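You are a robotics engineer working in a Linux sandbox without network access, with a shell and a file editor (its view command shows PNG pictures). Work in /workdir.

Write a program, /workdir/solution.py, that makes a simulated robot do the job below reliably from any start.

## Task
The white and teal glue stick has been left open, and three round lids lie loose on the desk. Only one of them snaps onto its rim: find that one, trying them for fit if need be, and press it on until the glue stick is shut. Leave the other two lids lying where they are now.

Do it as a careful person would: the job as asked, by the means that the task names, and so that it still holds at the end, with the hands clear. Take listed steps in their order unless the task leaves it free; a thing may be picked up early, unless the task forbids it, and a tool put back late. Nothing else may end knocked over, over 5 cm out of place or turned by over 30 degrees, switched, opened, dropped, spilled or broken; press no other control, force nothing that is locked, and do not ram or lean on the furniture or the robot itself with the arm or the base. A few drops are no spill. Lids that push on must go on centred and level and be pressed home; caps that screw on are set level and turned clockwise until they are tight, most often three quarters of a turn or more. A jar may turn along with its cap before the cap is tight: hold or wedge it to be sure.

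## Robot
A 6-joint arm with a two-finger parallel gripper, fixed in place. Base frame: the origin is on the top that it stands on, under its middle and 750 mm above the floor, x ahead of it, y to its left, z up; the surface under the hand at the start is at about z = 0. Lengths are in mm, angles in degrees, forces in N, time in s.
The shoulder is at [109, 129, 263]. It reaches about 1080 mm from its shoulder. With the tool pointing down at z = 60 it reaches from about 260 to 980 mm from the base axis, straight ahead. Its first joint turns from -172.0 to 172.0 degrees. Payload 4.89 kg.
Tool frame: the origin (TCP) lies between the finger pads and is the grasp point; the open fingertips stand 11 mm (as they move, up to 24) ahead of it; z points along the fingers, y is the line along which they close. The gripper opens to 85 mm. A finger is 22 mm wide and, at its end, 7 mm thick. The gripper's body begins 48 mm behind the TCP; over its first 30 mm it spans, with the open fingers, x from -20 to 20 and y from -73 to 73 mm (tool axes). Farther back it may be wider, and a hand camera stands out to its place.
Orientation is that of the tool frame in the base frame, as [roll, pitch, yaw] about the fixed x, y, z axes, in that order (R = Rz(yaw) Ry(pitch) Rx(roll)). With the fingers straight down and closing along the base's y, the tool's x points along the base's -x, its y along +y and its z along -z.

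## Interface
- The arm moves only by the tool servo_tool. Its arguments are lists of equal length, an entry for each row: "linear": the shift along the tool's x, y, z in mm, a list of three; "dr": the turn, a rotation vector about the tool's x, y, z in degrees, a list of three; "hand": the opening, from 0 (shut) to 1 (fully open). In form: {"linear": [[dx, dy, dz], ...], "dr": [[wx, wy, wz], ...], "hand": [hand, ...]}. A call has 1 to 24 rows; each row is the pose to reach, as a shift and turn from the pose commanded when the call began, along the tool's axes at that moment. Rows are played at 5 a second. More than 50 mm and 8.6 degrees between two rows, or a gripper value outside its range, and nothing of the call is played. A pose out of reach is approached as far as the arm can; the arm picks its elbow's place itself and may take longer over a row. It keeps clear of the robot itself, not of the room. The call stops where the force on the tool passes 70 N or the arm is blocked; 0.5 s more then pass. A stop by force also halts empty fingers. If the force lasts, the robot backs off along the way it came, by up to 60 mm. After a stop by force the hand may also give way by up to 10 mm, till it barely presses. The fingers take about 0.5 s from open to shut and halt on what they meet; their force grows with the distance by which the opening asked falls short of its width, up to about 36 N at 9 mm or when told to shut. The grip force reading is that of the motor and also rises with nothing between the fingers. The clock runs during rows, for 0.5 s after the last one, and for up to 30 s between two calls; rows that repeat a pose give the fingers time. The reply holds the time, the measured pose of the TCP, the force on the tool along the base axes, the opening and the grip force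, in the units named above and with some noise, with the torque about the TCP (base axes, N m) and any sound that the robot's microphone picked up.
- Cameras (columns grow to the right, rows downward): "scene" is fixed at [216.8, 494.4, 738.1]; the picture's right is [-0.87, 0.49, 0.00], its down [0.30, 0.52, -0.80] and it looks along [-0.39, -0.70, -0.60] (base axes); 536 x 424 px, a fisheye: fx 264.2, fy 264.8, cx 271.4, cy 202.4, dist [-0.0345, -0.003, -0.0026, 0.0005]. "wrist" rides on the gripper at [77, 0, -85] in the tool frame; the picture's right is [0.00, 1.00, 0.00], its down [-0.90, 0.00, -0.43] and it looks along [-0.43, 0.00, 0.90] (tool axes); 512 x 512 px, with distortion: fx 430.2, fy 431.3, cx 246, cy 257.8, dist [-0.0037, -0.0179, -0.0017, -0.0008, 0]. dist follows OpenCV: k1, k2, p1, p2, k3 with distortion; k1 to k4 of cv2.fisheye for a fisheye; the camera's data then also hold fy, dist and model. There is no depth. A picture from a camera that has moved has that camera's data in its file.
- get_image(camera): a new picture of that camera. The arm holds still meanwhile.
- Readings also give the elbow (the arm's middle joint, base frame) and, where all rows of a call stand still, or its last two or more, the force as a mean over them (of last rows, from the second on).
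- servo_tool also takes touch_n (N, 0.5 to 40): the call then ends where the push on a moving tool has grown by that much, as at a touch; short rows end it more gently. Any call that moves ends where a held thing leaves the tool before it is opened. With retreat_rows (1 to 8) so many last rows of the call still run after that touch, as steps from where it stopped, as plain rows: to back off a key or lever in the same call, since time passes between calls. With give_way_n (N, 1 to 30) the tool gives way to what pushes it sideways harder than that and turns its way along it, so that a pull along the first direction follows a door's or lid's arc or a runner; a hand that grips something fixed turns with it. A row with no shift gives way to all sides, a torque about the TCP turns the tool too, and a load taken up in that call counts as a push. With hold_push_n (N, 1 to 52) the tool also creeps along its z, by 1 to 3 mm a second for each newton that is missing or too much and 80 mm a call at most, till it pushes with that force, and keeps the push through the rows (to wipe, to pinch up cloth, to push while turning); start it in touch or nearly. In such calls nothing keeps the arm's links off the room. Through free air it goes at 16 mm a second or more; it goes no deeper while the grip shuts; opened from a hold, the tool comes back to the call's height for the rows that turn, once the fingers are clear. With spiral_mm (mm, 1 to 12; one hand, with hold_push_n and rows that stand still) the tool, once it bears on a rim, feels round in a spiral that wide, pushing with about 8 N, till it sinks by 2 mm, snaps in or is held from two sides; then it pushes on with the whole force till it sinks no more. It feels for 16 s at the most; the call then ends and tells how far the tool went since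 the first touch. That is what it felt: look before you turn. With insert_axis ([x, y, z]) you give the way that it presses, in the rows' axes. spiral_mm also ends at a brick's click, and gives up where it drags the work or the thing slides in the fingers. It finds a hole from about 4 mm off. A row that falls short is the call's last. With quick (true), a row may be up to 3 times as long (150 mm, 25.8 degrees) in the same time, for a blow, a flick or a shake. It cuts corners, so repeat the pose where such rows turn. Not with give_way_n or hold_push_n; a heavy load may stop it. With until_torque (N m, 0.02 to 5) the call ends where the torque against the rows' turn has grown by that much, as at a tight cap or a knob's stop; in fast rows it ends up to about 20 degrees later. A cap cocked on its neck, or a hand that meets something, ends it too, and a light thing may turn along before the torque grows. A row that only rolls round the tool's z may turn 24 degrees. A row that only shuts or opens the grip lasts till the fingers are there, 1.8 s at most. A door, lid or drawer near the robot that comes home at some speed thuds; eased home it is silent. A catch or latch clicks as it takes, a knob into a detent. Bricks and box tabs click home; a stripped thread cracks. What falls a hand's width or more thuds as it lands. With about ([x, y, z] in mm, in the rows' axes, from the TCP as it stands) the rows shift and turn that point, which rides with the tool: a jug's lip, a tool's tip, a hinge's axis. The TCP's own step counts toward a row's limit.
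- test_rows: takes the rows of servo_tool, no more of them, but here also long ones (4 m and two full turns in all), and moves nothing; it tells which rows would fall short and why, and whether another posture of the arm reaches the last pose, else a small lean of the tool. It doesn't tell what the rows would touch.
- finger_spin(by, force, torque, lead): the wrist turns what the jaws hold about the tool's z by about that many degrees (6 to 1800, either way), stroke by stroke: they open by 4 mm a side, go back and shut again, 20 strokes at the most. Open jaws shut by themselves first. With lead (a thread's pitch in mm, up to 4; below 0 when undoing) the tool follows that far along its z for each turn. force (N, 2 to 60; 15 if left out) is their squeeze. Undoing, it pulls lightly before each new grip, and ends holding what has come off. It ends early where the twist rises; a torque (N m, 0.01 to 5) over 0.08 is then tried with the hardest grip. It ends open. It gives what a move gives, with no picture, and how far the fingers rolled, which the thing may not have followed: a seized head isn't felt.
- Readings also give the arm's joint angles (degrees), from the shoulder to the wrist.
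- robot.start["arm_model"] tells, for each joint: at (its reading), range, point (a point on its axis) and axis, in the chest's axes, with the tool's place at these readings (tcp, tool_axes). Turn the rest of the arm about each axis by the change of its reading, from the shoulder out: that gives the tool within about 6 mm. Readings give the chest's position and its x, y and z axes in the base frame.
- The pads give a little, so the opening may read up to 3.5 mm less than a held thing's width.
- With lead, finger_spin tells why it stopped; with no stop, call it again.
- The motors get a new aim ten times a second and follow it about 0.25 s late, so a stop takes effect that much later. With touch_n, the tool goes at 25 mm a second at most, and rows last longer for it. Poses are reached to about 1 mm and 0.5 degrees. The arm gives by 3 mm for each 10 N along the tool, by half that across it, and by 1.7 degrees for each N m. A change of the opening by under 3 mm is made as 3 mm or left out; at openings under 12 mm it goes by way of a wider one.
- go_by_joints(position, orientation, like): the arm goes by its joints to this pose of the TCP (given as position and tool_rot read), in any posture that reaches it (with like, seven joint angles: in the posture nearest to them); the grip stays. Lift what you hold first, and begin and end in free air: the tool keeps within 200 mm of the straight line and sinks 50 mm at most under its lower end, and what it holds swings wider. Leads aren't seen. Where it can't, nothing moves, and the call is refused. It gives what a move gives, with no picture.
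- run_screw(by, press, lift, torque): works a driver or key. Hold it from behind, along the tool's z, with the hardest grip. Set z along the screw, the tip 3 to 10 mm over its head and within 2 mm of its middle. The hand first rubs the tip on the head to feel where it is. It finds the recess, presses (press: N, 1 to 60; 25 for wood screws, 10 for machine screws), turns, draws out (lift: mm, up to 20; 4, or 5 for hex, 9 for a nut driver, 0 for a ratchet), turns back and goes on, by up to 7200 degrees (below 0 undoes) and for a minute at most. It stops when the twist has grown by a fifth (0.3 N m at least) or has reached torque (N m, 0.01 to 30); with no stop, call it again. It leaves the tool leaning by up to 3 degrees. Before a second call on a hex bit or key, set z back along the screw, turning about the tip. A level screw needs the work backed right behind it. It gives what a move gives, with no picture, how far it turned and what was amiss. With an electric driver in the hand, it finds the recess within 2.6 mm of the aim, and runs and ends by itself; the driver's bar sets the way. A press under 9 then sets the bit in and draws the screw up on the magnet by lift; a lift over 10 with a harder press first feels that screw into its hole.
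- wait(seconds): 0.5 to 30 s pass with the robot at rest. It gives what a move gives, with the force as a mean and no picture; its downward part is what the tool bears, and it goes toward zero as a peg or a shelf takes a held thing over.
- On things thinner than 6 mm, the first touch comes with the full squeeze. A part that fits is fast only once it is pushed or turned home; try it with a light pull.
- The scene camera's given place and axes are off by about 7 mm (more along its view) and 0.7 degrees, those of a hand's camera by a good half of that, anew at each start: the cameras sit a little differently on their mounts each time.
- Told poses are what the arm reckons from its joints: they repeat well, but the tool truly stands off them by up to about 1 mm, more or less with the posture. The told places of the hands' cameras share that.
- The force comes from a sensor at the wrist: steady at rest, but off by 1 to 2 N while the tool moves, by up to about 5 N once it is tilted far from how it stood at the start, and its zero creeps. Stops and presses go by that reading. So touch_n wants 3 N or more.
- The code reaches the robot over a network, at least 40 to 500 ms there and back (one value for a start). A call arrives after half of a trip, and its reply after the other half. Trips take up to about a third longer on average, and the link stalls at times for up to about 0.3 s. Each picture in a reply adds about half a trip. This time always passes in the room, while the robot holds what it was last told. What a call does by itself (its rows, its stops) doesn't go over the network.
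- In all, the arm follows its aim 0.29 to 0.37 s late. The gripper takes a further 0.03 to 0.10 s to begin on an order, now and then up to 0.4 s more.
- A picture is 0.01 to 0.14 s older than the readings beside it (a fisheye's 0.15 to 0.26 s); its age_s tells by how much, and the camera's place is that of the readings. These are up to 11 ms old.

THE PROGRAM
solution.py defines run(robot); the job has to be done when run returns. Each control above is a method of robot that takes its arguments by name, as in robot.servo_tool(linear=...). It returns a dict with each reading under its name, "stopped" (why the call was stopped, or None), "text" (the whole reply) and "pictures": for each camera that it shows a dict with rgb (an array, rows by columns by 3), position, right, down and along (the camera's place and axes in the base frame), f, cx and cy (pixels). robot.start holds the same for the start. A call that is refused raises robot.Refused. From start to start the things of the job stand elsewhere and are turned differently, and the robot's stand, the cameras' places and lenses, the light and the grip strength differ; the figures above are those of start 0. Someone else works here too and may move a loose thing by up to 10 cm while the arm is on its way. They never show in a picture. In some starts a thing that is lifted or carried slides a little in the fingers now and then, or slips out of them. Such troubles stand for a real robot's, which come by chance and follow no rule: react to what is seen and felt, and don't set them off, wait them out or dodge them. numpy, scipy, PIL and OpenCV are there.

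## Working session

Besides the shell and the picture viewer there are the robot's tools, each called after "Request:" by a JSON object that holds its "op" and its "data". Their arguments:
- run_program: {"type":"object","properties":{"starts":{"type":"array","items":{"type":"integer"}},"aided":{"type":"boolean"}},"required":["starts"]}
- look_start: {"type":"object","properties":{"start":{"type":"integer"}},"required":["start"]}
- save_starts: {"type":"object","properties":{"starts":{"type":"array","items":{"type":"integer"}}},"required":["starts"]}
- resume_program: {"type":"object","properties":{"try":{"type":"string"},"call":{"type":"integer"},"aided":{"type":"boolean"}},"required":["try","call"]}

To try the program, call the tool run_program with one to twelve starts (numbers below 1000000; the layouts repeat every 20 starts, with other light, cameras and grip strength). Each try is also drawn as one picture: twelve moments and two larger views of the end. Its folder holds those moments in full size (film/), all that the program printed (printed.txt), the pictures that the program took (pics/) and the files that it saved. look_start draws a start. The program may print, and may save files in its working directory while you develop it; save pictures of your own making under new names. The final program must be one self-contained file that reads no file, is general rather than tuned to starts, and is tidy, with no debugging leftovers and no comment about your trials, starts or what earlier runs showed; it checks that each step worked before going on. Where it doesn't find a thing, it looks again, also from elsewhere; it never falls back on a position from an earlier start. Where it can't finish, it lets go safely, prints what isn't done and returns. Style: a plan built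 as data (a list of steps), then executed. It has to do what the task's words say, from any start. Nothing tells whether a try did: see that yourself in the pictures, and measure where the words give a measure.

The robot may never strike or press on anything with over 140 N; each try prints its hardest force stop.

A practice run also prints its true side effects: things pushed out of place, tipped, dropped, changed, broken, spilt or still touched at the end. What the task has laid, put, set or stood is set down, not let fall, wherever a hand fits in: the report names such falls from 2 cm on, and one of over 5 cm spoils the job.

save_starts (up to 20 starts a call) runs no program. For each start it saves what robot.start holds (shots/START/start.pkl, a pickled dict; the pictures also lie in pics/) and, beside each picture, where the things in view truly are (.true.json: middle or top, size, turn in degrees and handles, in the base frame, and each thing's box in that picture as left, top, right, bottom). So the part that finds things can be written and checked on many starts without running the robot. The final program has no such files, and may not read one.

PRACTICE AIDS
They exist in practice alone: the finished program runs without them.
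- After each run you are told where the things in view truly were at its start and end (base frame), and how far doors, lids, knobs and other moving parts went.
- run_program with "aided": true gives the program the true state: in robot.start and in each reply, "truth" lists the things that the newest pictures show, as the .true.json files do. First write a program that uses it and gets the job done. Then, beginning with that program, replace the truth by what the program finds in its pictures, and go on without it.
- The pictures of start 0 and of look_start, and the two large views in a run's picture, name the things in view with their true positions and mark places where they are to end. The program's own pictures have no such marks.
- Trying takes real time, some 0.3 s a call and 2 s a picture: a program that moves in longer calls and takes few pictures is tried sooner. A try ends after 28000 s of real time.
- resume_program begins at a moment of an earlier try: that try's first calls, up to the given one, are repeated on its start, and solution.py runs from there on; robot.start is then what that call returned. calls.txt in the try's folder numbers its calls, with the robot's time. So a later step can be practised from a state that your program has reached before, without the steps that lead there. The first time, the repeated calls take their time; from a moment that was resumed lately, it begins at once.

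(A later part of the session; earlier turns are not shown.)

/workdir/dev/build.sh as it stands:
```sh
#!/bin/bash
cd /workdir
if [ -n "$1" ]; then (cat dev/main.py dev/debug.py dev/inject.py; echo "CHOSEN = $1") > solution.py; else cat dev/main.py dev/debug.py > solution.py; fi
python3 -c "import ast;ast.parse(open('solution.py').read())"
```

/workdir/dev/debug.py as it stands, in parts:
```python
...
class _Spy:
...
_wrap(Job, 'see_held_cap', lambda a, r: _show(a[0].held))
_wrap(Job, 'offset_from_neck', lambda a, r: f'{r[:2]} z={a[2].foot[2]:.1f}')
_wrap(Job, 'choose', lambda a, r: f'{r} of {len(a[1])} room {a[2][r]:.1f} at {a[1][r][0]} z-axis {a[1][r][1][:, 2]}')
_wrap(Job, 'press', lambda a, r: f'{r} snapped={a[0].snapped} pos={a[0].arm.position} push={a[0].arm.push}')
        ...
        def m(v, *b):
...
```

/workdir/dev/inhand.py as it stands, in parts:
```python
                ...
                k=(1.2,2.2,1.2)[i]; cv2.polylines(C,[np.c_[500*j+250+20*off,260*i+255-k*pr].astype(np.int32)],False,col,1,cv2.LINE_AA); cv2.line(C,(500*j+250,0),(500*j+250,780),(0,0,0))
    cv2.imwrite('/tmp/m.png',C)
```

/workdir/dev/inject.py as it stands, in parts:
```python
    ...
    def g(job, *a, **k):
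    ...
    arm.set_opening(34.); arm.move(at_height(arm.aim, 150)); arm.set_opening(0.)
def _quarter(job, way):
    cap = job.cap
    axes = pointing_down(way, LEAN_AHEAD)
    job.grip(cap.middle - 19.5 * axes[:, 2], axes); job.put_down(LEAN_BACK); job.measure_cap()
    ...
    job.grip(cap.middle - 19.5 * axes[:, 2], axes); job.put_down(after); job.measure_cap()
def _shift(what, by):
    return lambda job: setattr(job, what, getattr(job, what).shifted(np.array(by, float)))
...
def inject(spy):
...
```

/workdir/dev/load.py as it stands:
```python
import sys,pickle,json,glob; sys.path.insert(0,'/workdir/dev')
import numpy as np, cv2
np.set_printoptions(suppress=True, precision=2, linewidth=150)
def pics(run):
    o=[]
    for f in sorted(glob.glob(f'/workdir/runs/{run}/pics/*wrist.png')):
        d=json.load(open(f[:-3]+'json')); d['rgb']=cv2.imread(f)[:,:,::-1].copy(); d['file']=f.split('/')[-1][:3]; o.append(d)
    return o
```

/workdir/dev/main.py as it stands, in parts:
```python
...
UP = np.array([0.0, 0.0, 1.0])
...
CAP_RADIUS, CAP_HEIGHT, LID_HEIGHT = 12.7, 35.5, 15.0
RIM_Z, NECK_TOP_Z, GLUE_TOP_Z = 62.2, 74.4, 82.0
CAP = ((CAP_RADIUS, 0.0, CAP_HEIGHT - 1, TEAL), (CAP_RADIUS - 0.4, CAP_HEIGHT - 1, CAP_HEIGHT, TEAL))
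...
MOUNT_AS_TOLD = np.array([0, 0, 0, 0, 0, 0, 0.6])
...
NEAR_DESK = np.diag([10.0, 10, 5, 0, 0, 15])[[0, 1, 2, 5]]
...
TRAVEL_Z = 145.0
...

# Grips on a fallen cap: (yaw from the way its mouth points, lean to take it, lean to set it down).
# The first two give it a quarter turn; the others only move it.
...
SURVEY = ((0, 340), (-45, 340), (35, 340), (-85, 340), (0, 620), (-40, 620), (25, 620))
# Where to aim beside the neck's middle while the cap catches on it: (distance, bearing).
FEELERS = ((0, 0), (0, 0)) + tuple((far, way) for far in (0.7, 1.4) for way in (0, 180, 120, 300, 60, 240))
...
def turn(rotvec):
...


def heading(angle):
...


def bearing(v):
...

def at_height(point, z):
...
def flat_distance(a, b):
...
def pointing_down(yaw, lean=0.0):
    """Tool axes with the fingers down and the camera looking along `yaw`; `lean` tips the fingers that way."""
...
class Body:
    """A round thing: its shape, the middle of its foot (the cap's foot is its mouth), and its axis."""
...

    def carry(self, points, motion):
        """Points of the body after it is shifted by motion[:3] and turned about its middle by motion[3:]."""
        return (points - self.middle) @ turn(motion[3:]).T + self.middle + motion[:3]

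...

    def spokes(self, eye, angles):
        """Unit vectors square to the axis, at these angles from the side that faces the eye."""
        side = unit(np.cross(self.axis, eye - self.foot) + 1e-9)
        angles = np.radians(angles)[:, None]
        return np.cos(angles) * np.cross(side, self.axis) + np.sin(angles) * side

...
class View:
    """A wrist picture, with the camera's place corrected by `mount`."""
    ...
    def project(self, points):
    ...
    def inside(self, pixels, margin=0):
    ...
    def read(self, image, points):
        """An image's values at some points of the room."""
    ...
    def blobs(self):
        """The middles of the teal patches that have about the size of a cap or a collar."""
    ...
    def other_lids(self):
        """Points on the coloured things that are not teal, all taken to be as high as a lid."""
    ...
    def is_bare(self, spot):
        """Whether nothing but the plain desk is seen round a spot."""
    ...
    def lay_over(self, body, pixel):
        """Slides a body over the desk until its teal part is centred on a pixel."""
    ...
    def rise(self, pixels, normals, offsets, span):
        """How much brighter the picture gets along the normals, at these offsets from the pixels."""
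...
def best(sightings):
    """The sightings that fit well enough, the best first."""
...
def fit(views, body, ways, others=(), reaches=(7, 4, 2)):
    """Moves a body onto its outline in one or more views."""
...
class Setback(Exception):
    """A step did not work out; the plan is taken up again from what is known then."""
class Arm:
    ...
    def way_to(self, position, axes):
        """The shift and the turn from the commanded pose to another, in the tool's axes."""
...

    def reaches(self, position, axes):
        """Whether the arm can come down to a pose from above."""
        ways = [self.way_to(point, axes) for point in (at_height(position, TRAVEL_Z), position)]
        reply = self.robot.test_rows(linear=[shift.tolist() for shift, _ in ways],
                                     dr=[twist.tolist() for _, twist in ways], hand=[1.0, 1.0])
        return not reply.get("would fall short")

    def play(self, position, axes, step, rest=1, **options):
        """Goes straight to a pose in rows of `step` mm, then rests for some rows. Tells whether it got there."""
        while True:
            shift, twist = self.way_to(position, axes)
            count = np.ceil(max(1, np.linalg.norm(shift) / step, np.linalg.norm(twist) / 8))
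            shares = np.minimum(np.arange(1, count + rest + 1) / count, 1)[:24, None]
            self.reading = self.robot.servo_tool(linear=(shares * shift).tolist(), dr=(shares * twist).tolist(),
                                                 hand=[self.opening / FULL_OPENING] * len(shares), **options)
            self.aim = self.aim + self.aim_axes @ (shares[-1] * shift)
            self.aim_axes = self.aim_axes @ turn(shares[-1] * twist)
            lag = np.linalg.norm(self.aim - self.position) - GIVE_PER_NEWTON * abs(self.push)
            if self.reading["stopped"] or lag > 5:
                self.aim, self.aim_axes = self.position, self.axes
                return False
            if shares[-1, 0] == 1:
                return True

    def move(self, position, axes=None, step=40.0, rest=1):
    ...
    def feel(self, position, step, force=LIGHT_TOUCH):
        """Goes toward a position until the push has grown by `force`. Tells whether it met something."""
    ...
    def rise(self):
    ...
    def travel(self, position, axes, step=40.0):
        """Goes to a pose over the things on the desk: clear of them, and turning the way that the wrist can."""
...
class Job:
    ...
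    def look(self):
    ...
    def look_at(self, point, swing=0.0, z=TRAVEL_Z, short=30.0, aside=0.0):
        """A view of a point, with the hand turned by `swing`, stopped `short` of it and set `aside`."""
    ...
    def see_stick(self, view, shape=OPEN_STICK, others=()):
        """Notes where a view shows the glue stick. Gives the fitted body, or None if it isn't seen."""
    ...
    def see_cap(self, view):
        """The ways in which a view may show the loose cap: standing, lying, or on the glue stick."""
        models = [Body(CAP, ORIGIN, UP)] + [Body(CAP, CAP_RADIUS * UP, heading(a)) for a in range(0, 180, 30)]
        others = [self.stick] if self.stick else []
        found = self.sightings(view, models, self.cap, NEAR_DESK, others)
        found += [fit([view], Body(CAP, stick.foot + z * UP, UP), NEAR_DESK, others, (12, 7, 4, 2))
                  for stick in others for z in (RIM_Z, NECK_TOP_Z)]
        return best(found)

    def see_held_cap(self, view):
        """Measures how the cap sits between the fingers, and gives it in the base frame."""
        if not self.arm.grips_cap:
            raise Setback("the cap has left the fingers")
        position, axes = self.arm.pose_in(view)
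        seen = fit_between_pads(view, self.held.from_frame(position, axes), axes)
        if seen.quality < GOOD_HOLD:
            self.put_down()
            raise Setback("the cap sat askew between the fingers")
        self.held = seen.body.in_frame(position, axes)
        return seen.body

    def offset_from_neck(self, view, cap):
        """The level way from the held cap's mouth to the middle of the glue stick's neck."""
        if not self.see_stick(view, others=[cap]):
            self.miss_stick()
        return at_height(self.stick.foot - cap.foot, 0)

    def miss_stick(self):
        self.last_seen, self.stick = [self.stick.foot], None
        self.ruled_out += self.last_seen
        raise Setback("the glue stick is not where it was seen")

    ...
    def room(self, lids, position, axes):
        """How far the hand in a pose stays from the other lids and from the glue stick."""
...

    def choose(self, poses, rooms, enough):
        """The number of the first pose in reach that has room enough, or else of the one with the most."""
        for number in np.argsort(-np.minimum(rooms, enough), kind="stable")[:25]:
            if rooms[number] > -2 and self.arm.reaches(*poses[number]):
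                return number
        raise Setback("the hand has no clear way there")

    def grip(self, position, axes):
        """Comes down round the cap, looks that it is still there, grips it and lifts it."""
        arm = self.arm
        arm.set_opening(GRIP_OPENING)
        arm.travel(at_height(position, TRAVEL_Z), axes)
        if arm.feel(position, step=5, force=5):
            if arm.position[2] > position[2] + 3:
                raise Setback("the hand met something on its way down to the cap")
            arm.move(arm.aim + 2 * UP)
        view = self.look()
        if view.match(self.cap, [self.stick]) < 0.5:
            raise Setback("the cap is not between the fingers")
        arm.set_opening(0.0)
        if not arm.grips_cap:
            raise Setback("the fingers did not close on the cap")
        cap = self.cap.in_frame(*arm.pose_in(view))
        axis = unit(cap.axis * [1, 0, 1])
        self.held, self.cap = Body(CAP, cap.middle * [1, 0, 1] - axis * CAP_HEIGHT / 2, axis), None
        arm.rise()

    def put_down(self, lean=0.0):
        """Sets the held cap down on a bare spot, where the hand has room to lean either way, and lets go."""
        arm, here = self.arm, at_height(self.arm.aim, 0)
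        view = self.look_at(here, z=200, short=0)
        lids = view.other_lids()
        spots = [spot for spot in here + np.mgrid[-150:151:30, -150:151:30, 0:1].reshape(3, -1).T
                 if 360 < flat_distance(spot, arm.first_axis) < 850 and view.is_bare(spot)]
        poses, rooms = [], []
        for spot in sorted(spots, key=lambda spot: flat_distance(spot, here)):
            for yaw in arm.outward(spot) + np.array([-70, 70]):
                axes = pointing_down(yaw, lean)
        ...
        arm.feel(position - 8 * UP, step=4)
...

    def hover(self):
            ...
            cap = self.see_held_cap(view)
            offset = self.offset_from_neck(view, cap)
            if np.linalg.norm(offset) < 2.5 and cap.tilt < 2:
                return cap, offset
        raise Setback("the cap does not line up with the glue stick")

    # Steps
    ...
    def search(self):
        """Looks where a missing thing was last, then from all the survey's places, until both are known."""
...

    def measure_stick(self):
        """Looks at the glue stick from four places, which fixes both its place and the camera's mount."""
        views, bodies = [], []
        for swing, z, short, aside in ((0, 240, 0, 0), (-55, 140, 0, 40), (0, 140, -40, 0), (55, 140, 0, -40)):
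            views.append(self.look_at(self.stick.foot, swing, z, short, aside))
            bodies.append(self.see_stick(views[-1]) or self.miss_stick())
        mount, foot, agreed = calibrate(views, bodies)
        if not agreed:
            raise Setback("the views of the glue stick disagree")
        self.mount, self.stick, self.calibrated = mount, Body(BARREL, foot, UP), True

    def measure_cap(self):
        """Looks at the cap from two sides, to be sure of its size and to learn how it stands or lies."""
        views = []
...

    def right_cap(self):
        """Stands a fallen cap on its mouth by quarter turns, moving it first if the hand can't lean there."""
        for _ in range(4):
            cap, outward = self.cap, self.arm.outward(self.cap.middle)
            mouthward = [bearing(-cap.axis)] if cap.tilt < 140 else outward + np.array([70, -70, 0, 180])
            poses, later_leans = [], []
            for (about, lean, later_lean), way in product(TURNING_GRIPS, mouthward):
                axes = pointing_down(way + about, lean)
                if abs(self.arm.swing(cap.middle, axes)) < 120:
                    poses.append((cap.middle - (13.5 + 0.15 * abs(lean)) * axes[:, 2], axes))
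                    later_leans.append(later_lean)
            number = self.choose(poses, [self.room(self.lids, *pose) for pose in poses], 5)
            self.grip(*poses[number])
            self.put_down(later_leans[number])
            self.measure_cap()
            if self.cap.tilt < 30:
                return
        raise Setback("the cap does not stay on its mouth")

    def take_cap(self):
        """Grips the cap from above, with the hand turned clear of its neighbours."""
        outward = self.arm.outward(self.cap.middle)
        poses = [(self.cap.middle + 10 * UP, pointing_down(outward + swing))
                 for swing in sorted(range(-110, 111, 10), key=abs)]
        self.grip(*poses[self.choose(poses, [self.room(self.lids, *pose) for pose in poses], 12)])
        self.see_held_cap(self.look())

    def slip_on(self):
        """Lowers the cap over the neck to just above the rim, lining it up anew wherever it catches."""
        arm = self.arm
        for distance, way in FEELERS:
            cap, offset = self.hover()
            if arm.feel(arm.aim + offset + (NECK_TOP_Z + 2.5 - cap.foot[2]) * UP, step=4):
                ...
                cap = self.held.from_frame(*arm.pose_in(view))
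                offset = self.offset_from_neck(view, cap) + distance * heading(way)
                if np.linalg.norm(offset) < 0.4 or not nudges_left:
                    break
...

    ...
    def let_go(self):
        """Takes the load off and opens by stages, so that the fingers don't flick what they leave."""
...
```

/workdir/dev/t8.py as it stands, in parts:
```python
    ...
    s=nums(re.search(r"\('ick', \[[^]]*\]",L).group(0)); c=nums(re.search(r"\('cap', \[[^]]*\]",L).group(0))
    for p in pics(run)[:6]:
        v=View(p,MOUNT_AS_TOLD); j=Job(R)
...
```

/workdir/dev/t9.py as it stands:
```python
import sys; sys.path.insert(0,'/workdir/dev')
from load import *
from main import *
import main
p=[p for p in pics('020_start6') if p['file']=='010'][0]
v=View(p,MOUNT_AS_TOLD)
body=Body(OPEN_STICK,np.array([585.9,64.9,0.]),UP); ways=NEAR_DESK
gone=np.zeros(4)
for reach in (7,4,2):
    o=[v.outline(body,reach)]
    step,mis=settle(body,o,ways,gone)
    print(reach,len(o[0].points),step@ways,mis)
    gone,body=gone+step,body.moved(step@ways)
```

```bash
cd /workdir; cp dev/main.py dev/main_v3.py; python3 - <<'EOF'
import re
s=open('dev/main.py').read()
old=s[s.index('    def carry(self, points, motion):'):s.index('    def spokes(self')]
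new='''    def tipping(self, motion):
        """The turn motion[3:], less its spin about the axis, which changes nothing in a round thing."""
        return turn(motion[3:] - (motion[3:] @ self.axis) * self.axis)

    def carry(self, points, motion):
        """Points of the body after it is shifted by motion[:3] and tipped about its middle by motion[3:]."""
        return (points - self.middle) @ self.tipping(motion).T + self.middle + motion[:3]

    def moved(self, motion):
        return Body(self.shape, self.carry(self.foot, motion), self.tipping(motion) @ self.axis)

'''
s=s.replace(old,new)
open('dev/main.py','w').write(s)
EOF
python3 dev/t9.py
cat > dev/t10.py <<'EOF'
# regression: stick and cap sightings on recorded pictures taken before the cap was gripped
import sys; sys.path.insert(0,'/workdir/dev')
from load import *
import importlib, os, re
from multiprocessing import Pool
M=importlib.import_module(sys.argv[1])
class R: pass
R.start=pickle.load(open('/workdir/shots/0/start.pkl','rb'))
def nums(s): return np.array([float(x) for x in re.findall(r'-?\d+\.?\d*(?:e-?\d+)?',s)])
def one(run):
    L=open(f'/workdir/runs/{run}/log.txt').read()
    try: s=nums(re.search(r"\('ick', \[[^]]*\]",L).group(0)); c=nums(re.search(r"\('cap', \[[^]]*\]",L).group(0))
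    except AttributeError: return []
    out=[]
    for p in pics(run)[1:8]:
        v=M.View(p,M.MOUNT_AS_TOLD)
        for name,shape,at,z in (('stick',M.OPEN_STICK,s,66),('cap',M.CAP,c,18)):
            px=v.project(M.at_height(at,z))[0]
            if not v.inside(px,30) or px[1]>340 and abs(px[0]-256)>120: continue
            dist=np.linalg.norm(M.at_height(at,z)-v.eye)
            others=[]
            gs=[v.lay_over(M.Body(shape,M.ORIGIN,M.UP),b) for b in v.blobs()]
            gs=[g for g in gs if M.flat_distance(g.foot,at)<30]
            fs=[M.fit([v],g,M.NEAR_DESK) for g in gs]
            q=max([f.quality for f in fs],default=-1)
            out.append((name,round(q,2),run,p['file'],round(dist)))
    return out
if __name__=='__main__':
    runs=[r for r in sorted(os.listdir('/workdir/runs')) if r[:3] in('010','011','016','017','018','019','020') or r[:3]>'020']
    with Pool(8) as P: O=sum(P.map(one,runs),[])
    for name in('stick','cap'):
        X=sorted([o for o in O if o[0]==name],key=lambda o:o[1])
        print(name,len(X),np.percentile([x[1] for x in X],[0,2,10,50,90]))
        print('   ',[x[1:] for x in X[:12]])
EOF
nproc; export OMP_NUM_THREADS=1 OPENBLAS_NUM_THREADS=1; python3 dev/t10.py main_v3; python3 dev/t10.py main
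```

```text
7 99 [-0.63 -1.04  7.55  0.    0.    0.  ] 0.2819067166868474
4 95 [-0.19 -0.03  0.73  0.    0.    0.  ] 0.2619605187683864
2 95 [ 0.   -0.   -0.01  0.    0.    0.  ] 0.26066610965064446
2
stick 204 [0.   0.02 0.23 0.44 0.55]
    [(np.float64(0.0), '020_start6', '010', 162), (np.float64(0.01), '010_start4', '007', 180), (np.float64(0.01), '016_start24', '007', 180), (np.float64(0.01), '017_start24', '007', 180), (np.float64(0.01), '020_start4', '007', 180), (np.float64(0.11), '018_start14', '002', 385), (np.float64(0.11), '019_start14', '002', 385), (np.float64(0.12), '011_start11', '009', 163), (np.float64(0.12), '011_start14', '002', 385), (np.float64(0.12), '020_start0', '009', 163), (np.float64(0.15), '010_start6', '009', 163), (np.float64(0.16), '016_start17', '009', 163)]
cap 200 [0.   0.04 0.27 0.5  0.72]
    [(np.float64(0.0), '016_start24', '007', 245), (0.0, '016_start28', '012', 268), (0.0, '017_start24', '007', 246), (np.float64(0.01), '010_start3', '018', 122), (np.float64(0.04), '010_start4', '007', 246), (np.float64(0.04), '016_start18', '019', 122), (np.float64(0.04), '016_start28', '019', 122), (np.float64(0.06), '020_start4', '015', 238), (np.float64(0.07), '010_start6', '012', 209), (np.float64(0.08), '020_start4', '007', 245), (np.float64(0.09), '010_start4', '019', 123), (np.float64(0.12), '010_start9', '019', 121)]
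stick 204 [0.   0.11 0.29 0.49 0.57]
    [(np.float64(0.0), '016_start24', '007', 180), (np.float64(0.0), '017_start24', '007', 180), (np.float64(0.01), '010_start4', '007', 180), (np.float64(0.01), '020_start4', '007', 180), (np.float64(0.11), '018_start14', '002', 385), (np.float64(0.11), '019_start14', '002', 385), (np.float64(0.12), '011_start14', '002', 385), (np.float64(0.22), '016_start15', '002', 393), (np.float64(0.23), '010_start3', '002', 387), (np.float64(0.24), '016_start23', '002', 387), (np.float64(0.24), '018_start13', '002', 388), (np.float64(0.24), '019_start13', '002', 388)]
cap 200 [0.06 0.09 0.33 0.54 0.73]
    [(np.float64(0.06), '016_start24', '007', 245), (np.float64(0.07), '020_start4', '007', 245), (np.float64(0.08), '010_start4', '007', 246), (np.float64(0.09), '016_start28', '012', 268), (np.float64(0.09), '017_start24', '007', 246), (np.float64(0.26), '010_start8', '012', 270), (np.float64(0.3), '010_start4', '010', 220), (np.float64(0.3), '017_start24', '009', 219), (np.float64(0.3), '020_start4', '010', 220), (np.float64(0.31), '010_start4', '012', 214), (np.float64(0.31), '016_start24', '009', 219), (np.float64(0.31), '020_start4', '012', 214)]
```

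```bash
cd /workdir; python3 - <<'EOF'
import sys; sys.path.insert(0,'/workdir/dev')
from load import *
from main import *
ims=[]
for run,f in (('020_start4','007'),('016_start28','012'),('019_start14','002'),('020_start4','010')):
    p=[p for p in pics(run) if p['file']==f][0]; v=View(p,MOUNT_AS_TOLD)
    im=p['rgb'].copy(); e=v.teal^ndimage.binary_erosion(v.teal); im[e]=(255,0,255)
    cv2.putText(im,run+' '+f,(5,25),0,0.8,(255,0,0),2); ims.append(im)
cv2.imwrite('/tmp/m.png',np.vstack([np.hstack(ims[:2]),np.hstack(ims[2:])])[:,:,::-1])
EOF
sed -n 1,32p runs/020_start4/log.txt | cut -c1-170
```

```text
SCENE upside
== free the hand
== find the glue stick and its cap
[2] picture [('ick', [544.0, 51.0, 41.0], 0), ('cap', [570.0, 10.0, 18.0], 0)]
  sightings open [538.95  48.48   7.99] [0. 0. 1.] q0.51
  sightings cap [564.98   7.94   6.46] [0. 0. 1.] q0.60
== measure the glue stick
[4] picture 
  sightings open [542.55  49.48   4.01] [0. 0. 1.] q0.52 | [542.07  49.42   5.51] [0. 0. 1.] q0.52
[6] picture 
  sightings open [543.21  51.39   4.89] [0. 0. 1.] q0.28
[8] picture 
  sightings open [543.75  50.15   0.72] [0. 0. 1.] q0.60 | [543.91  50.16   0.06] [0. 0. 1.] q0.57
[10] picture 
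  sightings open [543.26  48.01   5.4 ] [0. 0. 1.] q0.59 | [543.26  48.04   5.35] [0. 0. 1.] q0.59
  calibrate (array([-0.99, -1.37,  0.48, -0.12,  0.25,  0.01,  0.44]), array([543.06,  49.76,   0.  ]), np.True_)
== measure the cap
[12] picture 
  sightings open [543.37  50.12  -0.23] [0. 0. 1.] q0.57 | [543.37  50.12  -0.23] [0. 0. 1.] q0.57
  sightings cap [567.75  10.93   4.38] [0. 0. 1.] q0.35
[14] picture 
  sightings open [543.47  49.99  -0.07] [0. 0. 1.] q0.53 | [543.47  49.99  -0.07] [0. 0. 1.] q0.53
  sightings cap [568.66   7.33   2.35] [0. 0. 1.] q0.46 | [568.68   7.33   2.32] [0. 0. 1.] q0.44
  fit [569.22   8.32  -0.53] [0.01 0.01 1.  ] q0.39
  fit [569.22   8.32  -0.53] [0.01 0.01 1.  ] q0.39
  fit [574.07   2.47  -9.21] [0.28 0.96 0.  ] q0.00
  fit [568.35   4.22  -7.9 ] [0.51 0.86 0.  ] q0.00
  shade_of_foot 0.94
INJECT after measure_cap
[18] picture 
  between fingers 0.78
[20] t=39.6 heard=None pos=[565.2, -2.1, 145.2] F=[0.0, 1.0, 1.0] w=0.0 stopped=stopped in row 7: the held thing left the tool; the commanded pose is now the measured one
```

View /tmp/m.png

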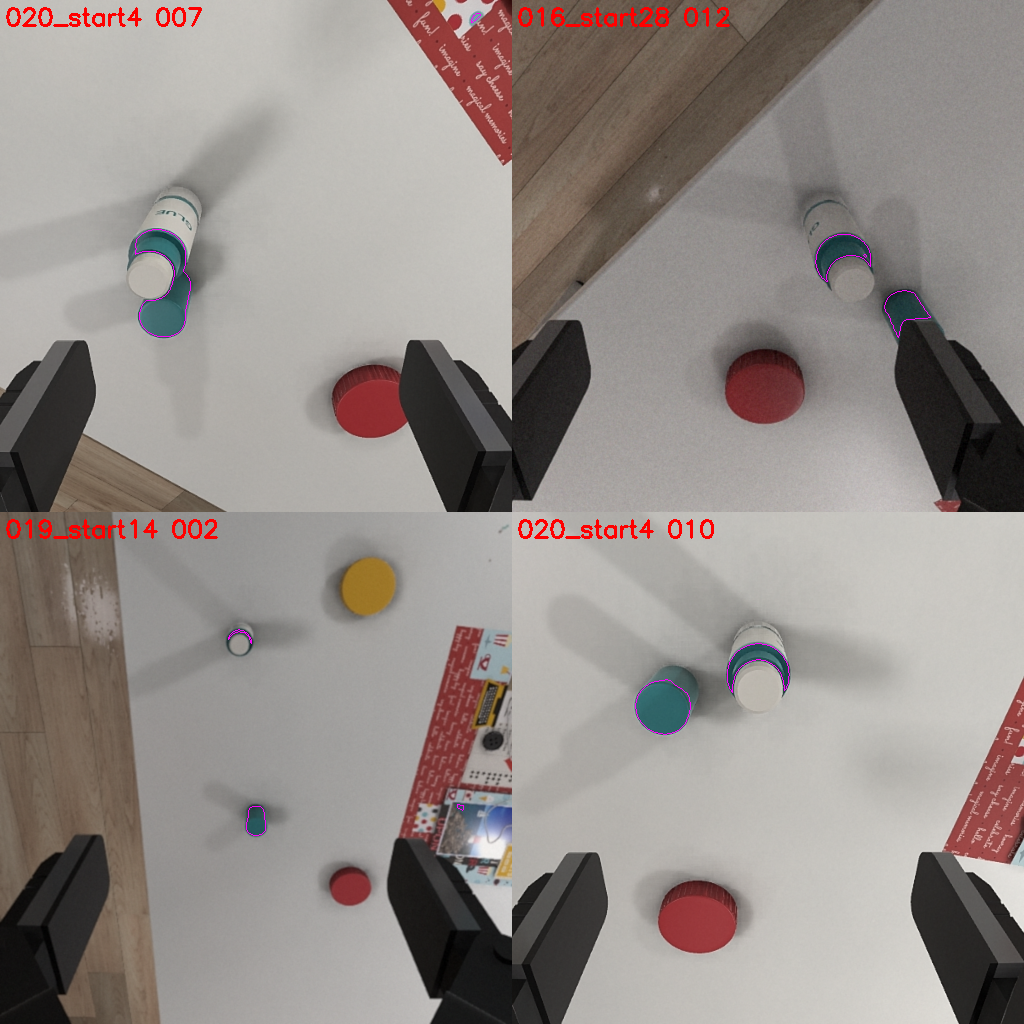

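```bash
cd /workdir; python3 - <<'EOF'
s=open('dev/main.py').read()
def sub(a,b,new):
    global s
    i=s.index(a); j=s.index(b,i); s=s[:i]+new+s[j:]

sub('# Grips on a fallen cap','# Where to aim beside','''# Grips on a fallen cap: (yaw from the way its mouth points, the leans that the hand goes through).
# The first two give it a quarter turn where it lies; the others only move it.
QUARTER_TURN = (35, -10, -55)
RIGHTING_GRIPS = ((0, QUARTER_TURN), (180, QUARTER_TURN[::-1]),
                  *((yaw, (lean,)) for lean in (0, -25, 25) for yaw in (0, 180)))
# Places to search from: (bearing, distance) from the arm's first axis.
SURVEY = ((0, 340), (-45, 340), (35, 340), (-85, 340), (0, 620), (-40, 620), (25, 620))
# Places to measure the glue stick from, as look_at takes them. The last two are spares.
STICK_VIEWS = ((0, 240, 0, 0), (-55, 140, 0, 40), (0, 140, -40, 0), (55, 140, 0, -40),
               (-80, 140, 0, 40), (80, 140, 0, -40))
''')
sub('    def reaches(self, position, axes):','    def play(self','''    def reaches(self, poses):
        """Whether the arm can come down from above to the first of these poses, and go on through the rest."""
        position, axes = poses[0]
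        ways = [self.way_to(*pose) for pose in [(at_height(position, TRAVEL_Z), axes), *poses]]
        reply = self.robot.test_rows(linear=[shift.tolist() for shift, _ in ways],
                                     dr=[twist.tolist() for _, twist in ways], hand=[1.0] * len(ways))
        return not reply.get("would fall short")

''')
sub('    def offset_from_neck(','    def miss_stick','''    def offset_from_neck(self, view, cap):
        """The level way from the held cap's mouth to the middle of the neck; None if the glue stick isn't seen."""
        return at_height(self.stick.foot - cap.foot, 0) if self.see_stick(view, others=[cap]) else None

''')
sub('    def choose(self','    def grip(self','''    def choose(self, options, lids, enough):
        """Of some runs of poses, the first in reach that has room enough, or else the one with the most."""
        rooms = [min(self.room(lids, *pose) for pose in poses) for poses in options]
        for number in np.argsort(-np.minimum(rooms, enough), kind="stable")[:25]:
            if rooms[number] > -2 and self.arm.reaches(options[number]):
                return options[number]
        raise Setback("the hand has no clear way there")

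''')
s=s.replace('looks that it is still there, grips it and lifts it."""','looks that it is still there, and grips it."""')
s=s.replace('''axis * CAP_HEIGHT / 2, axis), None
        arm.rise()
''','''axis * CAP_HEIGHT / 2, axis), None
''')
sub('    def put_down(self','    # Steps','''    def resting_at(self, spot, axes):
        """The tool's position at which the held cap rests on a spot of the desk."""
        x, y, z = axes @ self.held.axis
        return at_height(spot, abs(z) * CAP_HEIGHT / 2 + np.hypot(x, y) * CAP_RADIUS) - axes @ self.held.middle

    def turn_cap(self, axes):
        """Tips the held cap about its middle, just clear of the desk, and sets it down again."""
        arm = self.arm
        position = self.resting_at(arm.aim + arm.aim_axes @ self.held.middle, axes)
        arm.move(arm.aim + 20 * UP, step=10)
        arm.move(position + 20 * UP, axes)
        arm.feel(position - 8 * UP, step=4)
        self.let_go()

    def put_down(self):
        """Sets the held cap down as it is, on a bare spot where the hand has room to turn it, and lets go."""
        arm, here = self.arm, at_height(self.arm.aim, 0)
        lean = np.degrees(np.arcsin(-arm.aim_axes[2, 0]))
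        view = self.look_at(here, z=200, short=0)
        spots = [spot for spot in here + np.mgrid[-150:151:30, -150:151:30, 0:1].reshape(3, -1).T
                 if 360 < flat_distance(spot, arm.first_axis) < 850 and view.is_bare(spot)]
        options = []
        for spot in sorted(spots, key=lambda spot: flat_distance(spot, here)):
            for yaw in arm.outward(spot) + np.array([-70, 70]):
                position = self.resting_at(spot, pointing_down(yaw, lean))
                options.append([(position, pointing_down(yaw, each)) for each in (lean, *QUARTER_TURN)])
        position, axes = self.choose(options, view.other_lids(), 20)[0]
        arm.travel(at_height(position, TRAVEL_Z), axes, step=25)
        arm.feel(position - 8 * UP, step=4)
        self.let_go()

    def hover(self):
        """Holds the cap level over the glue stick. Gives the cap and the small offset that is left."""
        arm, swings = self.arm, [0, -40, 40]
        for _ in range(7):
            axes = pointing_down(arm.outward(self.stick.foot) + swings[0])
            axes = turn(np.degrees(np.cross(axes @ self.held.axis, UP))) @ axes
            arm.travel(at_height(self.stick.foot, GLUE_TOP_Z + 26) - axes @ self.held.foot, axes, step=25)
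            view = self.look()
            cap = self.see_held_cap(view)
            offset = self.offset_from_neck(view, cap)
            if offset is None:
                swings = swings[1:] or self.miss_stick()
            elif np.linalg.norm(offset) < 2.5 and cap.tilt < 2:
                return cap, offset
        raise Setback("the cap does not line up with the glue stick")

''')
sub('    def measure_stick(self','        mount, foot, agreed','''    def measure_stick(self):
        """Looks at the glue stick from four places, which fixes both its place and the camera's mount."""
        views, bodies = [], []
        for number, place in enumerate(STICK_VIEWS):
            view = self.look_at(self.stick.foot, *place)
            if body := self.see_stick(view):
                views.append(view)
                bodies.append(body)
            if len(views) == 4 or number + 1 - len(views) == 3:
                break
        if len(views) < 3:
            self.miss_stick()
''')
sub('    def right_cap(self','    def slip_on','''    def right_cap(self):
        """Stands a fallen cap on its mouth by quarter turns, moving it first if the hand can't lean there."""
        for _ in range(5):
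            cap, outward = self.cap, self.arm.outward(self.cap.middle)
            mouthward = [bearing(-cap.axis)] if cap.tilt < 140 else outward + np.array([70, -70, 0, 180])
            options = []
            for (yaw, leans), way in product(RIGHTING_GRIPS, mouthward):
                depth = 13.5 + 0.15 * abs(leans[0])
                stages = [pointing_down(way + yaw, lean) for lean in leans]
                if abs(self.arm.swing(cap.middle, stages[0])) < 120:
                    options.append([(cap.middle - depth * axes[:, 2], axes) for axes in stages])
            poses = self.choose(options, self.lids, 5)
            self.grip(*poses[0])
            if len(poses) > 1:
                self.turn_cap(poses[-1][1])
            else:
                self.put_down()
            self.measure_cap()
            if self.cap.tilt < 30:
                return
        raise Setback("the cap does not stay on its mouth")

    def take_cap(self):
        """Grips the cap from above, with the hand turned clear of its neighbours, and lifts it."""
        outward = self.arm.outward(self.cap.middle)
        options = [[(self.cap.middle + 10 * UP, pointing_down(outward + swing))]
                   for swing in sorted(range(-110, 111, 10), key=abs)]
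        self.grip(*self.choose(options, self.lids, 12)[0])
        self.arm.rise()
        self.see_held_cap(self.look())

''')
s=s.replace('''                offset = self.offset_from_neck(view, cap) + distance * heading(way)
''','''                offset = self.offset_from_neck(view, cap)
                if offset is None:
                    raise Setback("the glue stick is not seen under the cap")
                offset += distance * heading(way)
''')
open('dev/main.py','w').write(s)

d=open('dev/debug.py').read()
d=d.replace("lambda a, r: f'{r[:2]} z={a[2].foot[2]:.1f}')","lambda a, r: f'{None if r is None else r[:2]} z={a[2].foot[2]:.1f}')")
d=d.replace("f'{r} of {len(a[1])} room {a[2][r]:.1f} at {a[1][r][0]} z-axis {a[1][r][1][:, 2]}'","f'{[o is r for o in a[1]].index(True)} of {len(a[1])} poses {len(r)} room {min(a[0].room(a[2], *p) for p in r):.1f} at {r[0][0]} z-axis {r[0][1][:, 2]}'")
open('dev/debug.py','w').write(d)
d=open('dev/inject.py').read()
i=d.index('def _quarter'); j=d.index('def _shift')
d=d[:i]+'''def _quarter(job, way, leans=QUARTER_TURN):
    axes = pointing_down(way, leans[0])
    job.grip(job.cap.middle - 19.5 * axes[:, 2], axes); job.turn_cap(pointing_down(way, leans[-1])); job.measure_cap()
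def _to_upside(job):
    way = -70 if job.stick.foot[1] < job.cap.foot[1] else 70
    _quarter(job, way)
    way = bearing(job.cap.axis)
    if abs(way - job.arm.outward(job.cap.middle)) < 110: _quarter(job, way)
    else: _quarter(job, way + 180, QUARTER_TURN[::-1])
'''+d[j:]
open('dev/inject.py','w').write(d)
EOF
python3 - <<'EOF'
import sys; sys.path.insert(0,'/workdir/dev')
from main import *
for l in (35,-55,0): a=pointing_down(40,l); print(l,np.degrees(np.arcsin(-a[2,0])))
EOF
grep -h -A9 "== slip" runs/01[6-9]*/log.txt runs/020*/log.txt | grep -E "offset|== slip" | awk '/== slip/{printf "\n"; next}{printf "%s", $0}' | sed 's/offset_from_neck//g; s/z=[0-9.]*//g; s/  */ /g' | head -30
export OMP_NUM_THREADS=1; sed -i 's/p in pics(run)\[:6\]/p in pics(run)[:3]/' dev/t8.py; python3 dev/t8.py | cut -c1-120 | head -24
```

```text
35 35.0
-55 -55.0
0 -0.0

 [0.46 0.09] [-0.27 -0.16] 
 [-0.26 -0.57] [0.37 0.22] 
 [ 0.28 -0.62] 
 [0.3 0.03] [ 1.13 -0.98] 
 [ 0.48 -0.57] 
 [0.07 0.69] [0.09 0.05] 
 [-0.15 0.95] [ 0.8 -0.49] 
 [ 0.62 -0.86] [ 0.27 -0.54] 
 [0.16 1.38] [ 0.48 -0.13] 
 [0.53 0.18] [0.37 0.22] 
 [ 0.53 -0.33] 
 [ 0.09 -0.6 ] [ 0.46 -0.02] 
 [ 1.43 -1.21] [-0.5 0.15] 
 [ 1.32 -0.93] [0.17 0.06] 
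 [-0.05 -0.85] [-0.09 0.01] time 0.22068357467651367
true cap 62 [0.34 0.4  0.62 0.71] lying best 1
false cap 3
  0.34 016_start21 000 [ 571.55 -473.     31.37] 0 True 20 0.64
  0.24 011_start14 000 [571.23 356.37  16.53] 90 False 419 0.5
  0.24 011_start14 000 [571.23 356.37  16.53] 90 True 419 0.5
true stick 53 [0.22 0.25 0.44 0.53]
false stick 0
```

```bash
cd /workdir; python3 - <<'EOF'
s=open('dev/main.py').read()
old=s[s.index("        found += [fit([view], Body(CAP, stick.foot"):s.index("    def see_held_cap")]
new='''        for stick, z in product(others, (RIM_Z, NECK_TOP_Z)):
            seen = fit([view], Body(CAP, stick.foot + z * UP, UP), NEAR_DESK, others, (12, 7, 4, 2))
            if np.linalg.norm(seen.body.foot - stick.foot - z * UP) < 15:
                found.append(seen)
        return best(found)

'''
s=s.replace(old,new)
open('dev/main.py','w').write(s)
EOF
dev/build.sh "{6:'lying',9:'upside',12:'transit',7:'stick',8:'cap'}"
```

```text
(no output)
```

Request:
{"op": "run_program", "data": {"starts": [6,9,12,7,8], "aided": true}}

```text
start 6: the program ran to its end; ended at 422 s after 222 calls; force stops 0; side effects: glue stick tipped; glue stick was pushed out of place; picture: runs/021_start6/film.png
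truly, at the start (base frame, mm): glue stick middle [586.0, 63.0, 41.0], turned 2.0 degrees; self-adhesive button middle [475.0, 271.0, 4.0], turned 20.0 degrees; short piece of twine middle [463.0, 291.0, 3.0]; heart sticker middle [500.0, 303.0, 2.0], turned 0.0 degrees; brown tape roll middle [264.0, 337.0, 3.0], turned 0.0 degrees; film strip paper middle [210.0, 243.0, 0.0], its own corners [[202.0, 216.0, 0.0], [234.0, 227.0, 0.0], [219.0, 270.0, 0.0], [186.0, 260.0, 0.0]], 100% lying open; paper camera middle [188.0, 243.0, 2.0], its own corners [[166.0, 225.0, 2.0], [192.0, 214.0, 2.0], [210.0, 261.0, 2.0], [185.0, 272.0, 3.0]], 100% lying open; paper film frame middle [194.0, 282.0, 3.0], its own corners [[188.0, 267.0, 2.0], [206.0, 271.0, 2.0], [199.0, 296.0, 3.0], [181.0, 292.0, 3.0]], 100% lying open; paper clock face middle [184.0, 245.0, 1.0], its own corners [[170.0, 231.0, 1.0], [199.0, 231.0, 1.0], [198.0, 260.0, 2.0], [169.0, 260.0, 2.0]], 100% lying open; round paper tag middle [171.0, 277.0, 3.0], its own corners [[152.0, 257.0, 2.0], [192.0, 257.0, 3.0], [190.0, 297.0, 4.0], [149.0, 297.0, 3.0]], 100% lying open; scrapbook page middle [520.0, 346.0, 2.0], turned -5.0 degrees; long piece of twine middle [580.0, 328.0, 5.0]; black paper offcut middle [164.0, 216.0, 0.0], its own corners [[157.0, 175.0, 0.0], [199.0, 208.0, 0.0], [175.0, 254.0, 0.0], [123.0, 226.0, 0.0]], 100% lying open; lid middle [514.0, 10.0, 8.0], turned 0.0 degrees; small paper flag middle [157.0, 224.0, 2.0], its own corners [[159.0, 220.0, 2.0], [161.0, 220.0, 2.0], [164.0, 228.0, 2.0], [143.0, 227.0, 2.0]], 100% lying open; paper label middle [142.0, 219.0, 2.0], its own corners [[128.0, 219.0, 2.0], [155.0, 214.0, 2.0], [157.0, 219.0, 2.0], [129.0, 224.0, 2.0]], 100% lying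 open
truly, at the end (base frame, mm): glue stick middle [605.0, 95.0, 12.0], turned -26.0 degrees; glue stick cap middle [770.0, 204.0, 18.0], turned -60.0 degrees; self-adhesive button middle [835.0, 320.0, 3.0], turned 0.0 degrees; lid middle [864.0, 30.0, 8.0], turned 0.0 degrees; ticket booth sticker middle [631.0, 333.0, 6.0], turned 0.0 degrees; card middle [880.0, 410.0, 0.0], turned 4.0 degrees; scrapbook page middle [520.0, 346.0, 2.0], turned -5.0 degrees; heart sticker middle [500.0, 303.0, 2.0], turned 0.0 degrees; self-adhesive button middle [475.0, 271.0, 4.0], turned 20.0 degrees; card middle [1000.0, 405.0, 0.0], turned -5.0 degrees; lid middle [510.0, 10.0, 8.0], turned 0.0 degrees; card strip middle [1115.0, 230.0, 0.0], turned -3.0 degrees; card strip middle [1115.0, 375.0, 0.0], turned 2.0 degrees; word print paper scrap middle [655.0, 590.0, 1.0], its own corners [[617.0, 591.0, 1.0], [681.0, 562.0, 0.0], [693.0, 589.0, 0.0], [629.0, 618.0, 1.0]], 100% lying open; star sticker middle [450.0, 453.0, 3.0], turned 0.0 degrees; fairground print paper scrap middle [600.0, 578.0, 0.0], its own corners [[543.0, 548.0, 0.0], [662.0, 563.0, 0.0], [657.0, 608.0, 0.0], [538.0, 593.0, 0.0]], 100% lying open
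scene lying
Could not stand the cap up: the hand met something on its way down to the cap.
Could not slip the cap over the neck: the glue stick is not where it was seen.
Could not find the glue stick and its cap: the glue stick is not in view.
Could not find the glue stick and its cap: the glue stick is not in view.
Could not find the glue stick and its cap: the glue stick is not in view.
Could not find the glue stick and its cap: the glue stick is not in view.
Could not find the glue stick and its cap: the glue stick is not in view.
Could not find the glue stick and its cap: the glue stick is not in view.
Could not find the glue stick and its cap: the glue stick is not in view.
Could not find the glue stick and its cap: the glue stick is not in view.
Not done: the glue stick is still open.

start 9: the program ran to its end; ended at 207 s after 108 calls; force stops 0; side effects: none; picture: runs/021_start9/film.png
truly, at the start (base frame, mm): glue stick middle [355.0, -53.0, 41.0], turned 45.0 degrees; lid middle [270.0, -52.0, 8.0], turned 0.0 degrees; glue stick cap middle [520.0, 10.0, 18.0], turned 0.0 degrees
truly, at the end (base frame, mm): glue stick middle [354.0, -53.0, 41.0], turned 45.0 degrees; glue stick cap middle [354.0, -53.0, 80.0], turned -65.0 degrees; lid middle [270.0, -52.0, 8.0], turned 0.0 degrees; lid middle [620.0, -32.0, 8.0], turned 0.0 degrees; brown tape roll middle [214.0, 337.0, 3.0], turned 0.0 degrees
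scene upside
The glue stick is shut.

start 12: the program ran to its end; ended at 102 s after 62 calls; force stops 0; side effects: none; picture: runs/021_start12/film.png
truly, at the start (base frame, mm): glue stick middle [371.0, 111.0, 41.0], turned -168.0 degrees
truly, at the end (base frame, mm): glue stick middle [370.0, 110.0, 41.0], turned -168.0 degrees; glue stick cap middle [370.0, 110.0, 80.0], turned 124.0 degrees; lid middle [511.0, 30.0, 7.0], turned 0.0 degrees; self-adhesive button middle [475.0, 271.0, 4.0], turned 20.0 degrees; short piece of twine middle [463.0, 291.0, 3.0]; film strip paper middle [210.0, 243.0, 0.0], its own corners [[202.0, 216.0, 0.0], [234.0, 227.0, 0.0], [219.0, 270.0, 0.0], [186.0, 260.0, 0.0]], 100% lying open; paper camera middle [188.0, 243.0, 2.0], its own corners [[166.0, 225.0, 2.0], [192.0, 214.0, 2.0], [210.0, 261.0, 2.0], [185.0, 272.0, 3.0]], 100% lying open; lid middle [161.0, 10.0, 8.0], turned 0.0 degrees; heart sticker middle [500.0, 303.0, 2.0], turned 0.0 degrees; black paper offcut middle [164.0, 216.0, 0.0], its own corners [[157.0, 175.0, 0.0], [199.0, 208.0, 0.0], [175.0, 254.0, 0.0], [123.0, 226.0, 0.0]], 100% lying open; brown tape roll middle [264.0, 337.0, 3.0], turned 0.0 degrees; round paper tag middle [171.0, 277.0, 3.0], its own corners [[152.0, 257.0, 2.0], [192.0, 257.0, 3.0], [190.0, 297.0, 4.0], [149.0, 297.0, 3.0]], 100% lying open; seat ticket middle [139.0, 242.0, 2.0], its own corners [[117.0, 230.0, 2.0], [164.0, 235.0, 2.0], [161.0, 252.0, 2.0], [114.0, 251.0, 2.0]], 100% lying open; white tape roll middle [132.0, 244.0, 7.0], turned 0.0 degrees; backing card middle [148.0, 269.0, 2.0], its own corners [[77.0, 222.0, 1.0], [204.0, 208.0, 1.0], [220.0, 314.0, 3.0], [89.0, 331.0, 4.0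]], 100% lying open; paper ticket middle [131.0, 245.0, 2.0], its own corners [[123.0, 226.0, 2.0], [153.0, 245.0, 2.0], [140.0, 264.0, 3.0], [110.0, 244.0, 2.0]], 100% lying open
scene transit
Could not slip the cap over the neck: the cap has left the fingers.
The glue stick is shut.

start 7: the program ran to its end; ended at 70 s after 42 calls; force stops 0; side effects: none; picture: runs/021_start7/film.png
truly, at the start (base frame, mm): glue stick middle [475.0, 99.0, 41.0], turned 33.0 degrees; star sticker middle [450.0, 453.0, 3.0], turned 0.0 degrees; heart sticker middle [500.0, 303.0, 2.0], turned 0.0 degrees; scrapbook page middle [520.0, 346.0, 2.0], turned -5.0 degrees; long piece of twine middle [580.0, 328.0, 5.0]; short piece of twine middle [463.0, 291.0, 3.0]; checked paper scrap middle [470.0, 562.0, 0.0], its own corners [[425.0, 551.0, 0.0], [509.0, 538.0, 0.0], [515.0, 573.0, 0.0], [431.0, 586.0, 0.0]], 100% lying open; self-adhesive button middle [475.0, 271.0, 4.0], turned 20.0 degrees; ticket booth sticker middle [631.0, 333.0, 6.0], turned 0.0 degrees; fairground print paper scrap middle [600.0, 578.0, 0.0], its own corners [[543.0, 548.0, 0.0], [662.0, 563.0, 0.0], [657.0, 608.0, 0.0], [538.0, 593.0, 0.0]], 100% lying open; small plain button middle [476.0, 641.0, 10.0], turned 90.0 degrees; dotted paper scrap middle [375.0, 600.0, 0.0], its own corners [[331.0, 568.0, 0.0], [428.0, 593.0, 0.0], [419.0, 632.0, 0.0], [322.0, 607.0, 0.0]], 100% lying open; small plain button middle [456.0, 649.0, 10.0], turned 60.0 degrees; button dish middle [470.0, 655.0, 12.0], turned 0.0 degrees; small plain button middle [484.0, 661.0, 10.0], turned 0.0 degrees; wide white paper strip middle [259.0, 476.0, 4.0], its own corners [[227.0, 456.0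, 6.0], [239.0, 445.0, 8.0], [281.0, 505.0, 1.0], [227.0, 456.0, 6.0]], 100% lying open
truly, at the end (base frame, mm): glue stick middle [476.0, 99.0, 41.0], turned 33.0 degrees; glue stick cap middle [476.0, 99.0, 80.0], turned 12.0 degrees; self-adhesive button middle [475.0, 271.0, 4.0], turned 20.0 degrees; heart sticker middle [500.0, 303.0, 2.0], turned 0.0 degrees; lid middle [320.0, -94.0, 8.0], turned 0.0 degrees; long piece of twine middle [580.0, 328.0, 5.0]; lid middle [670.0, -74.0, 8.0], turned 0.0 degrees; scrapbook page middle [520.0, 346.0, 2.0], turned -5.0 degrees; ticket booth sticker middle [631.0, 333.0, 6.0], turned 0.0 degrees; film strip paper middle [210.0, 243.0, 0.0], its own corners [[202.0, 216.0, 0.0], [234.0, 227.0, 0.0], [219.0, 270.0, 0.0], [186.0, 260.0, 0.0]], 100% lying open; brown tape roll middle [264.0, 337.0, 3.0], turned 0.0 degrees; paper camera middle [188.0, 243.0, 2.0], its own corners [[166.0, 225.0, 2.0], [192.0, 214.0, 2.0], [210.0, 261.0, 2.0], [185.0, 272.0, 3.0]], 100% lying open; black paper offcut middle [164.0, 216.0, 0.0], its own corners [[157.0, 175.0, 0.0], [199.0, 208.0, 0.0], [175.0, 254.0, 0.0], [123.0, 226.0, 0.0]], 100% lying open; round paper tag middle [171.0, 277.0, 3.0], its own corners [[152.0, 257.0, 2.0], [192.0, 257.0, 3.0], [190.0, 297.0, 4.0], [149.0, 297.0, 3.0]], 100% lying open; paper label middle [142.0, 219.0, 2.0], its own corners [[128.0, 219.0, 2.0], [155.0, 214.0, 2.0], [157.0, 219.0, 2.0], [129.0, 224.0, 2.0]], 100% lying open; paper word strip middle [136.0, 210.0, 1.0], its own corners [[122.0, 208.0, 1.0], [150.0, 207.0, 1.0], [151.0, 212.0, 1.0], [122.0, 213.0, 1.0]], 100% lying open
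scene stick
The glue stick is shut.

start 8: the program ran to its end; ended at 92 s after 49 calls; force stops 0; side effects: none; picture: runs/021_start8/film.png
truly, at the start (base frame, mm): glue stick middle [567.0, -70.0, 41.0], turned 43.0 degrees; glue stick cap middle [570.0, 10.0, 18.0], turned 0.0 degrees; lid middle [670.0, -6.0, 8.0], turned 0.0 degrees; lid middle [320.0, -26.0, 8.0], turned 0.0 degrees; self-adhesive button middle [475.0, 271.0, 4.0], turned 20.0 degrees
truly, at the end (base frame, mm): glue stick middle [567.0, -70.0, 41.0], turned 43.0 degrees; glue stick cap middle [567.0, -70.0, 80.0], turned 40.0 degrees; lid middle [670.0, -6.0, 8.0], turned 0.0 degrees; lid middle [320.0, -26.0, 8.0], turned 0.0 degrees; self-adhesive button middle [475.0, 271.0, 4.0], turned 20.0 degrees; short piece of twine middle [463.0, 291.0, 3.0]; heart sticker middle [500.0, 303.0, 2.0], turned 0.0 degrees; long piece of twine middle [580.0, 328.0, 5.0]; scrapbook page middle [520.0, 346.0, 2.0], turned -5.0 degrees; ticket booth sticker middle [631.0, 333.0, 6.0], turned 0.0 degrees
scene cap
Could not take the cap: the cap is not between the fingers.
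The glue stick is shut.
```

```bash
cd /workdir; sed -n '/INJECT/,/== slip/p' runs/021_start6/log.txt | grep -vE "^  (fit|sightings)" | cut -c1-190 | head -50
```

```text
INJECT after measure_cap
[18] picture 
  between fingers 0.73
  gripped 24.8 43.4
[22] t=39.3 heard=None pos=[583.0, 29.8, 57.1] F=[0.0, -1.7, 2.3] w=24.8 stopped=stopped in row 2: the force on the tool changed by as much as was asked; the commanded pose now lies on the r
[29] picture [('ick', [605.0, 95.0, 12.0], 91), ('cap', [573.0, 1.0, 13.0], 90)]
[31] picture 
  shade_of_foot 0.33
== stand the cap up
  choose 2 of 8 poses 1 room 2.1 at [573.52   1.55  25.29] z-axis [ 0.  0. -1.]
[36] t=69.4 heard=None pos=[574.1, 1.4, 29.9] F=[-0.3, -0.1, 0.2] w=48.2 stopped=stopped in row 24: the force on the tool changed by as much as was asked; the commanded pose now lies on the 
  gripped 48.2 0.0
setback: Setback('the hand met something on its way down to the cap')
== free the hand
== measure the cap
[40] picture 
[42] picture 
  shade_of_foot 0.33
== stand the cap up
  choose 3 of 8 poses 1 room 3.9 at [573.54   1.54  25.69] z-axis [ 0.  0. -1.]
[47] picture 
  between fingers 0.87
  gripped 24.5 43.6
[51] picture [('ick', [605.0, 95.0, 12.0], 91), ('cap', [572.0, 2.0, 187.0], 90)]
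  choose 23 of 36 poses 4 room 30.9 at [603.71 -88.16  25.78] z-axis [ 0.  0. -1.]
[55] t=106.4 heard=None pos=[603.6, -88.1, 25.3] F=[0.1, -0.4, 0.9] w=24.5 stopped=stopped in row 8: the force on the tool changed by as much as was asked; the commanded pose now lies on the
[62] picture [('ick', [605.0, 95.0, 12.0], 91), ('cap', [603.0, -89.0, 13.0], 90)]
[64] picture 
  shade_of_foot 0.36
  choose 0 of 8 poses 3 room 30.1 at [608.87 -78.81  27.2 ] z-axis [-0.28 -0.5  -0.82]
[70] picture 
  between fingers 0.87
  gripped 24.5 44.0
[74] t=145.2 heard=None pos=[595.6, -102.5, 29.1] F=[0.4, -1.3, 1.8] w=24.5 stopped=stopped in row 8: the force on the tool changed by as much as was asked; the commanded pose now lies on th
[81] picture [('ick', [605.0, 95.0, 12.0], 91), ('cap', [602.0, -90.0, 18.0], 0)]
[83] picture 
  shade_of_foot 0.99
== take the cap
  choose 0 of 23 poses 1 room 65.1 at [602.89 -89.31  27.35] z-axis [ 0.  0. -1.]
[88] picture 
  between fingers 0.89
  gripped 24.8 44.1
[91] picture [('ick', [605.0, 95.0, 12.0], 91), ('cap', [602.0, -89.0, 135.0], 0)]
  see_held_cap [-0.57  0.62 27.34] [-0.  0. -1.]
== slip the cap over the neck
```

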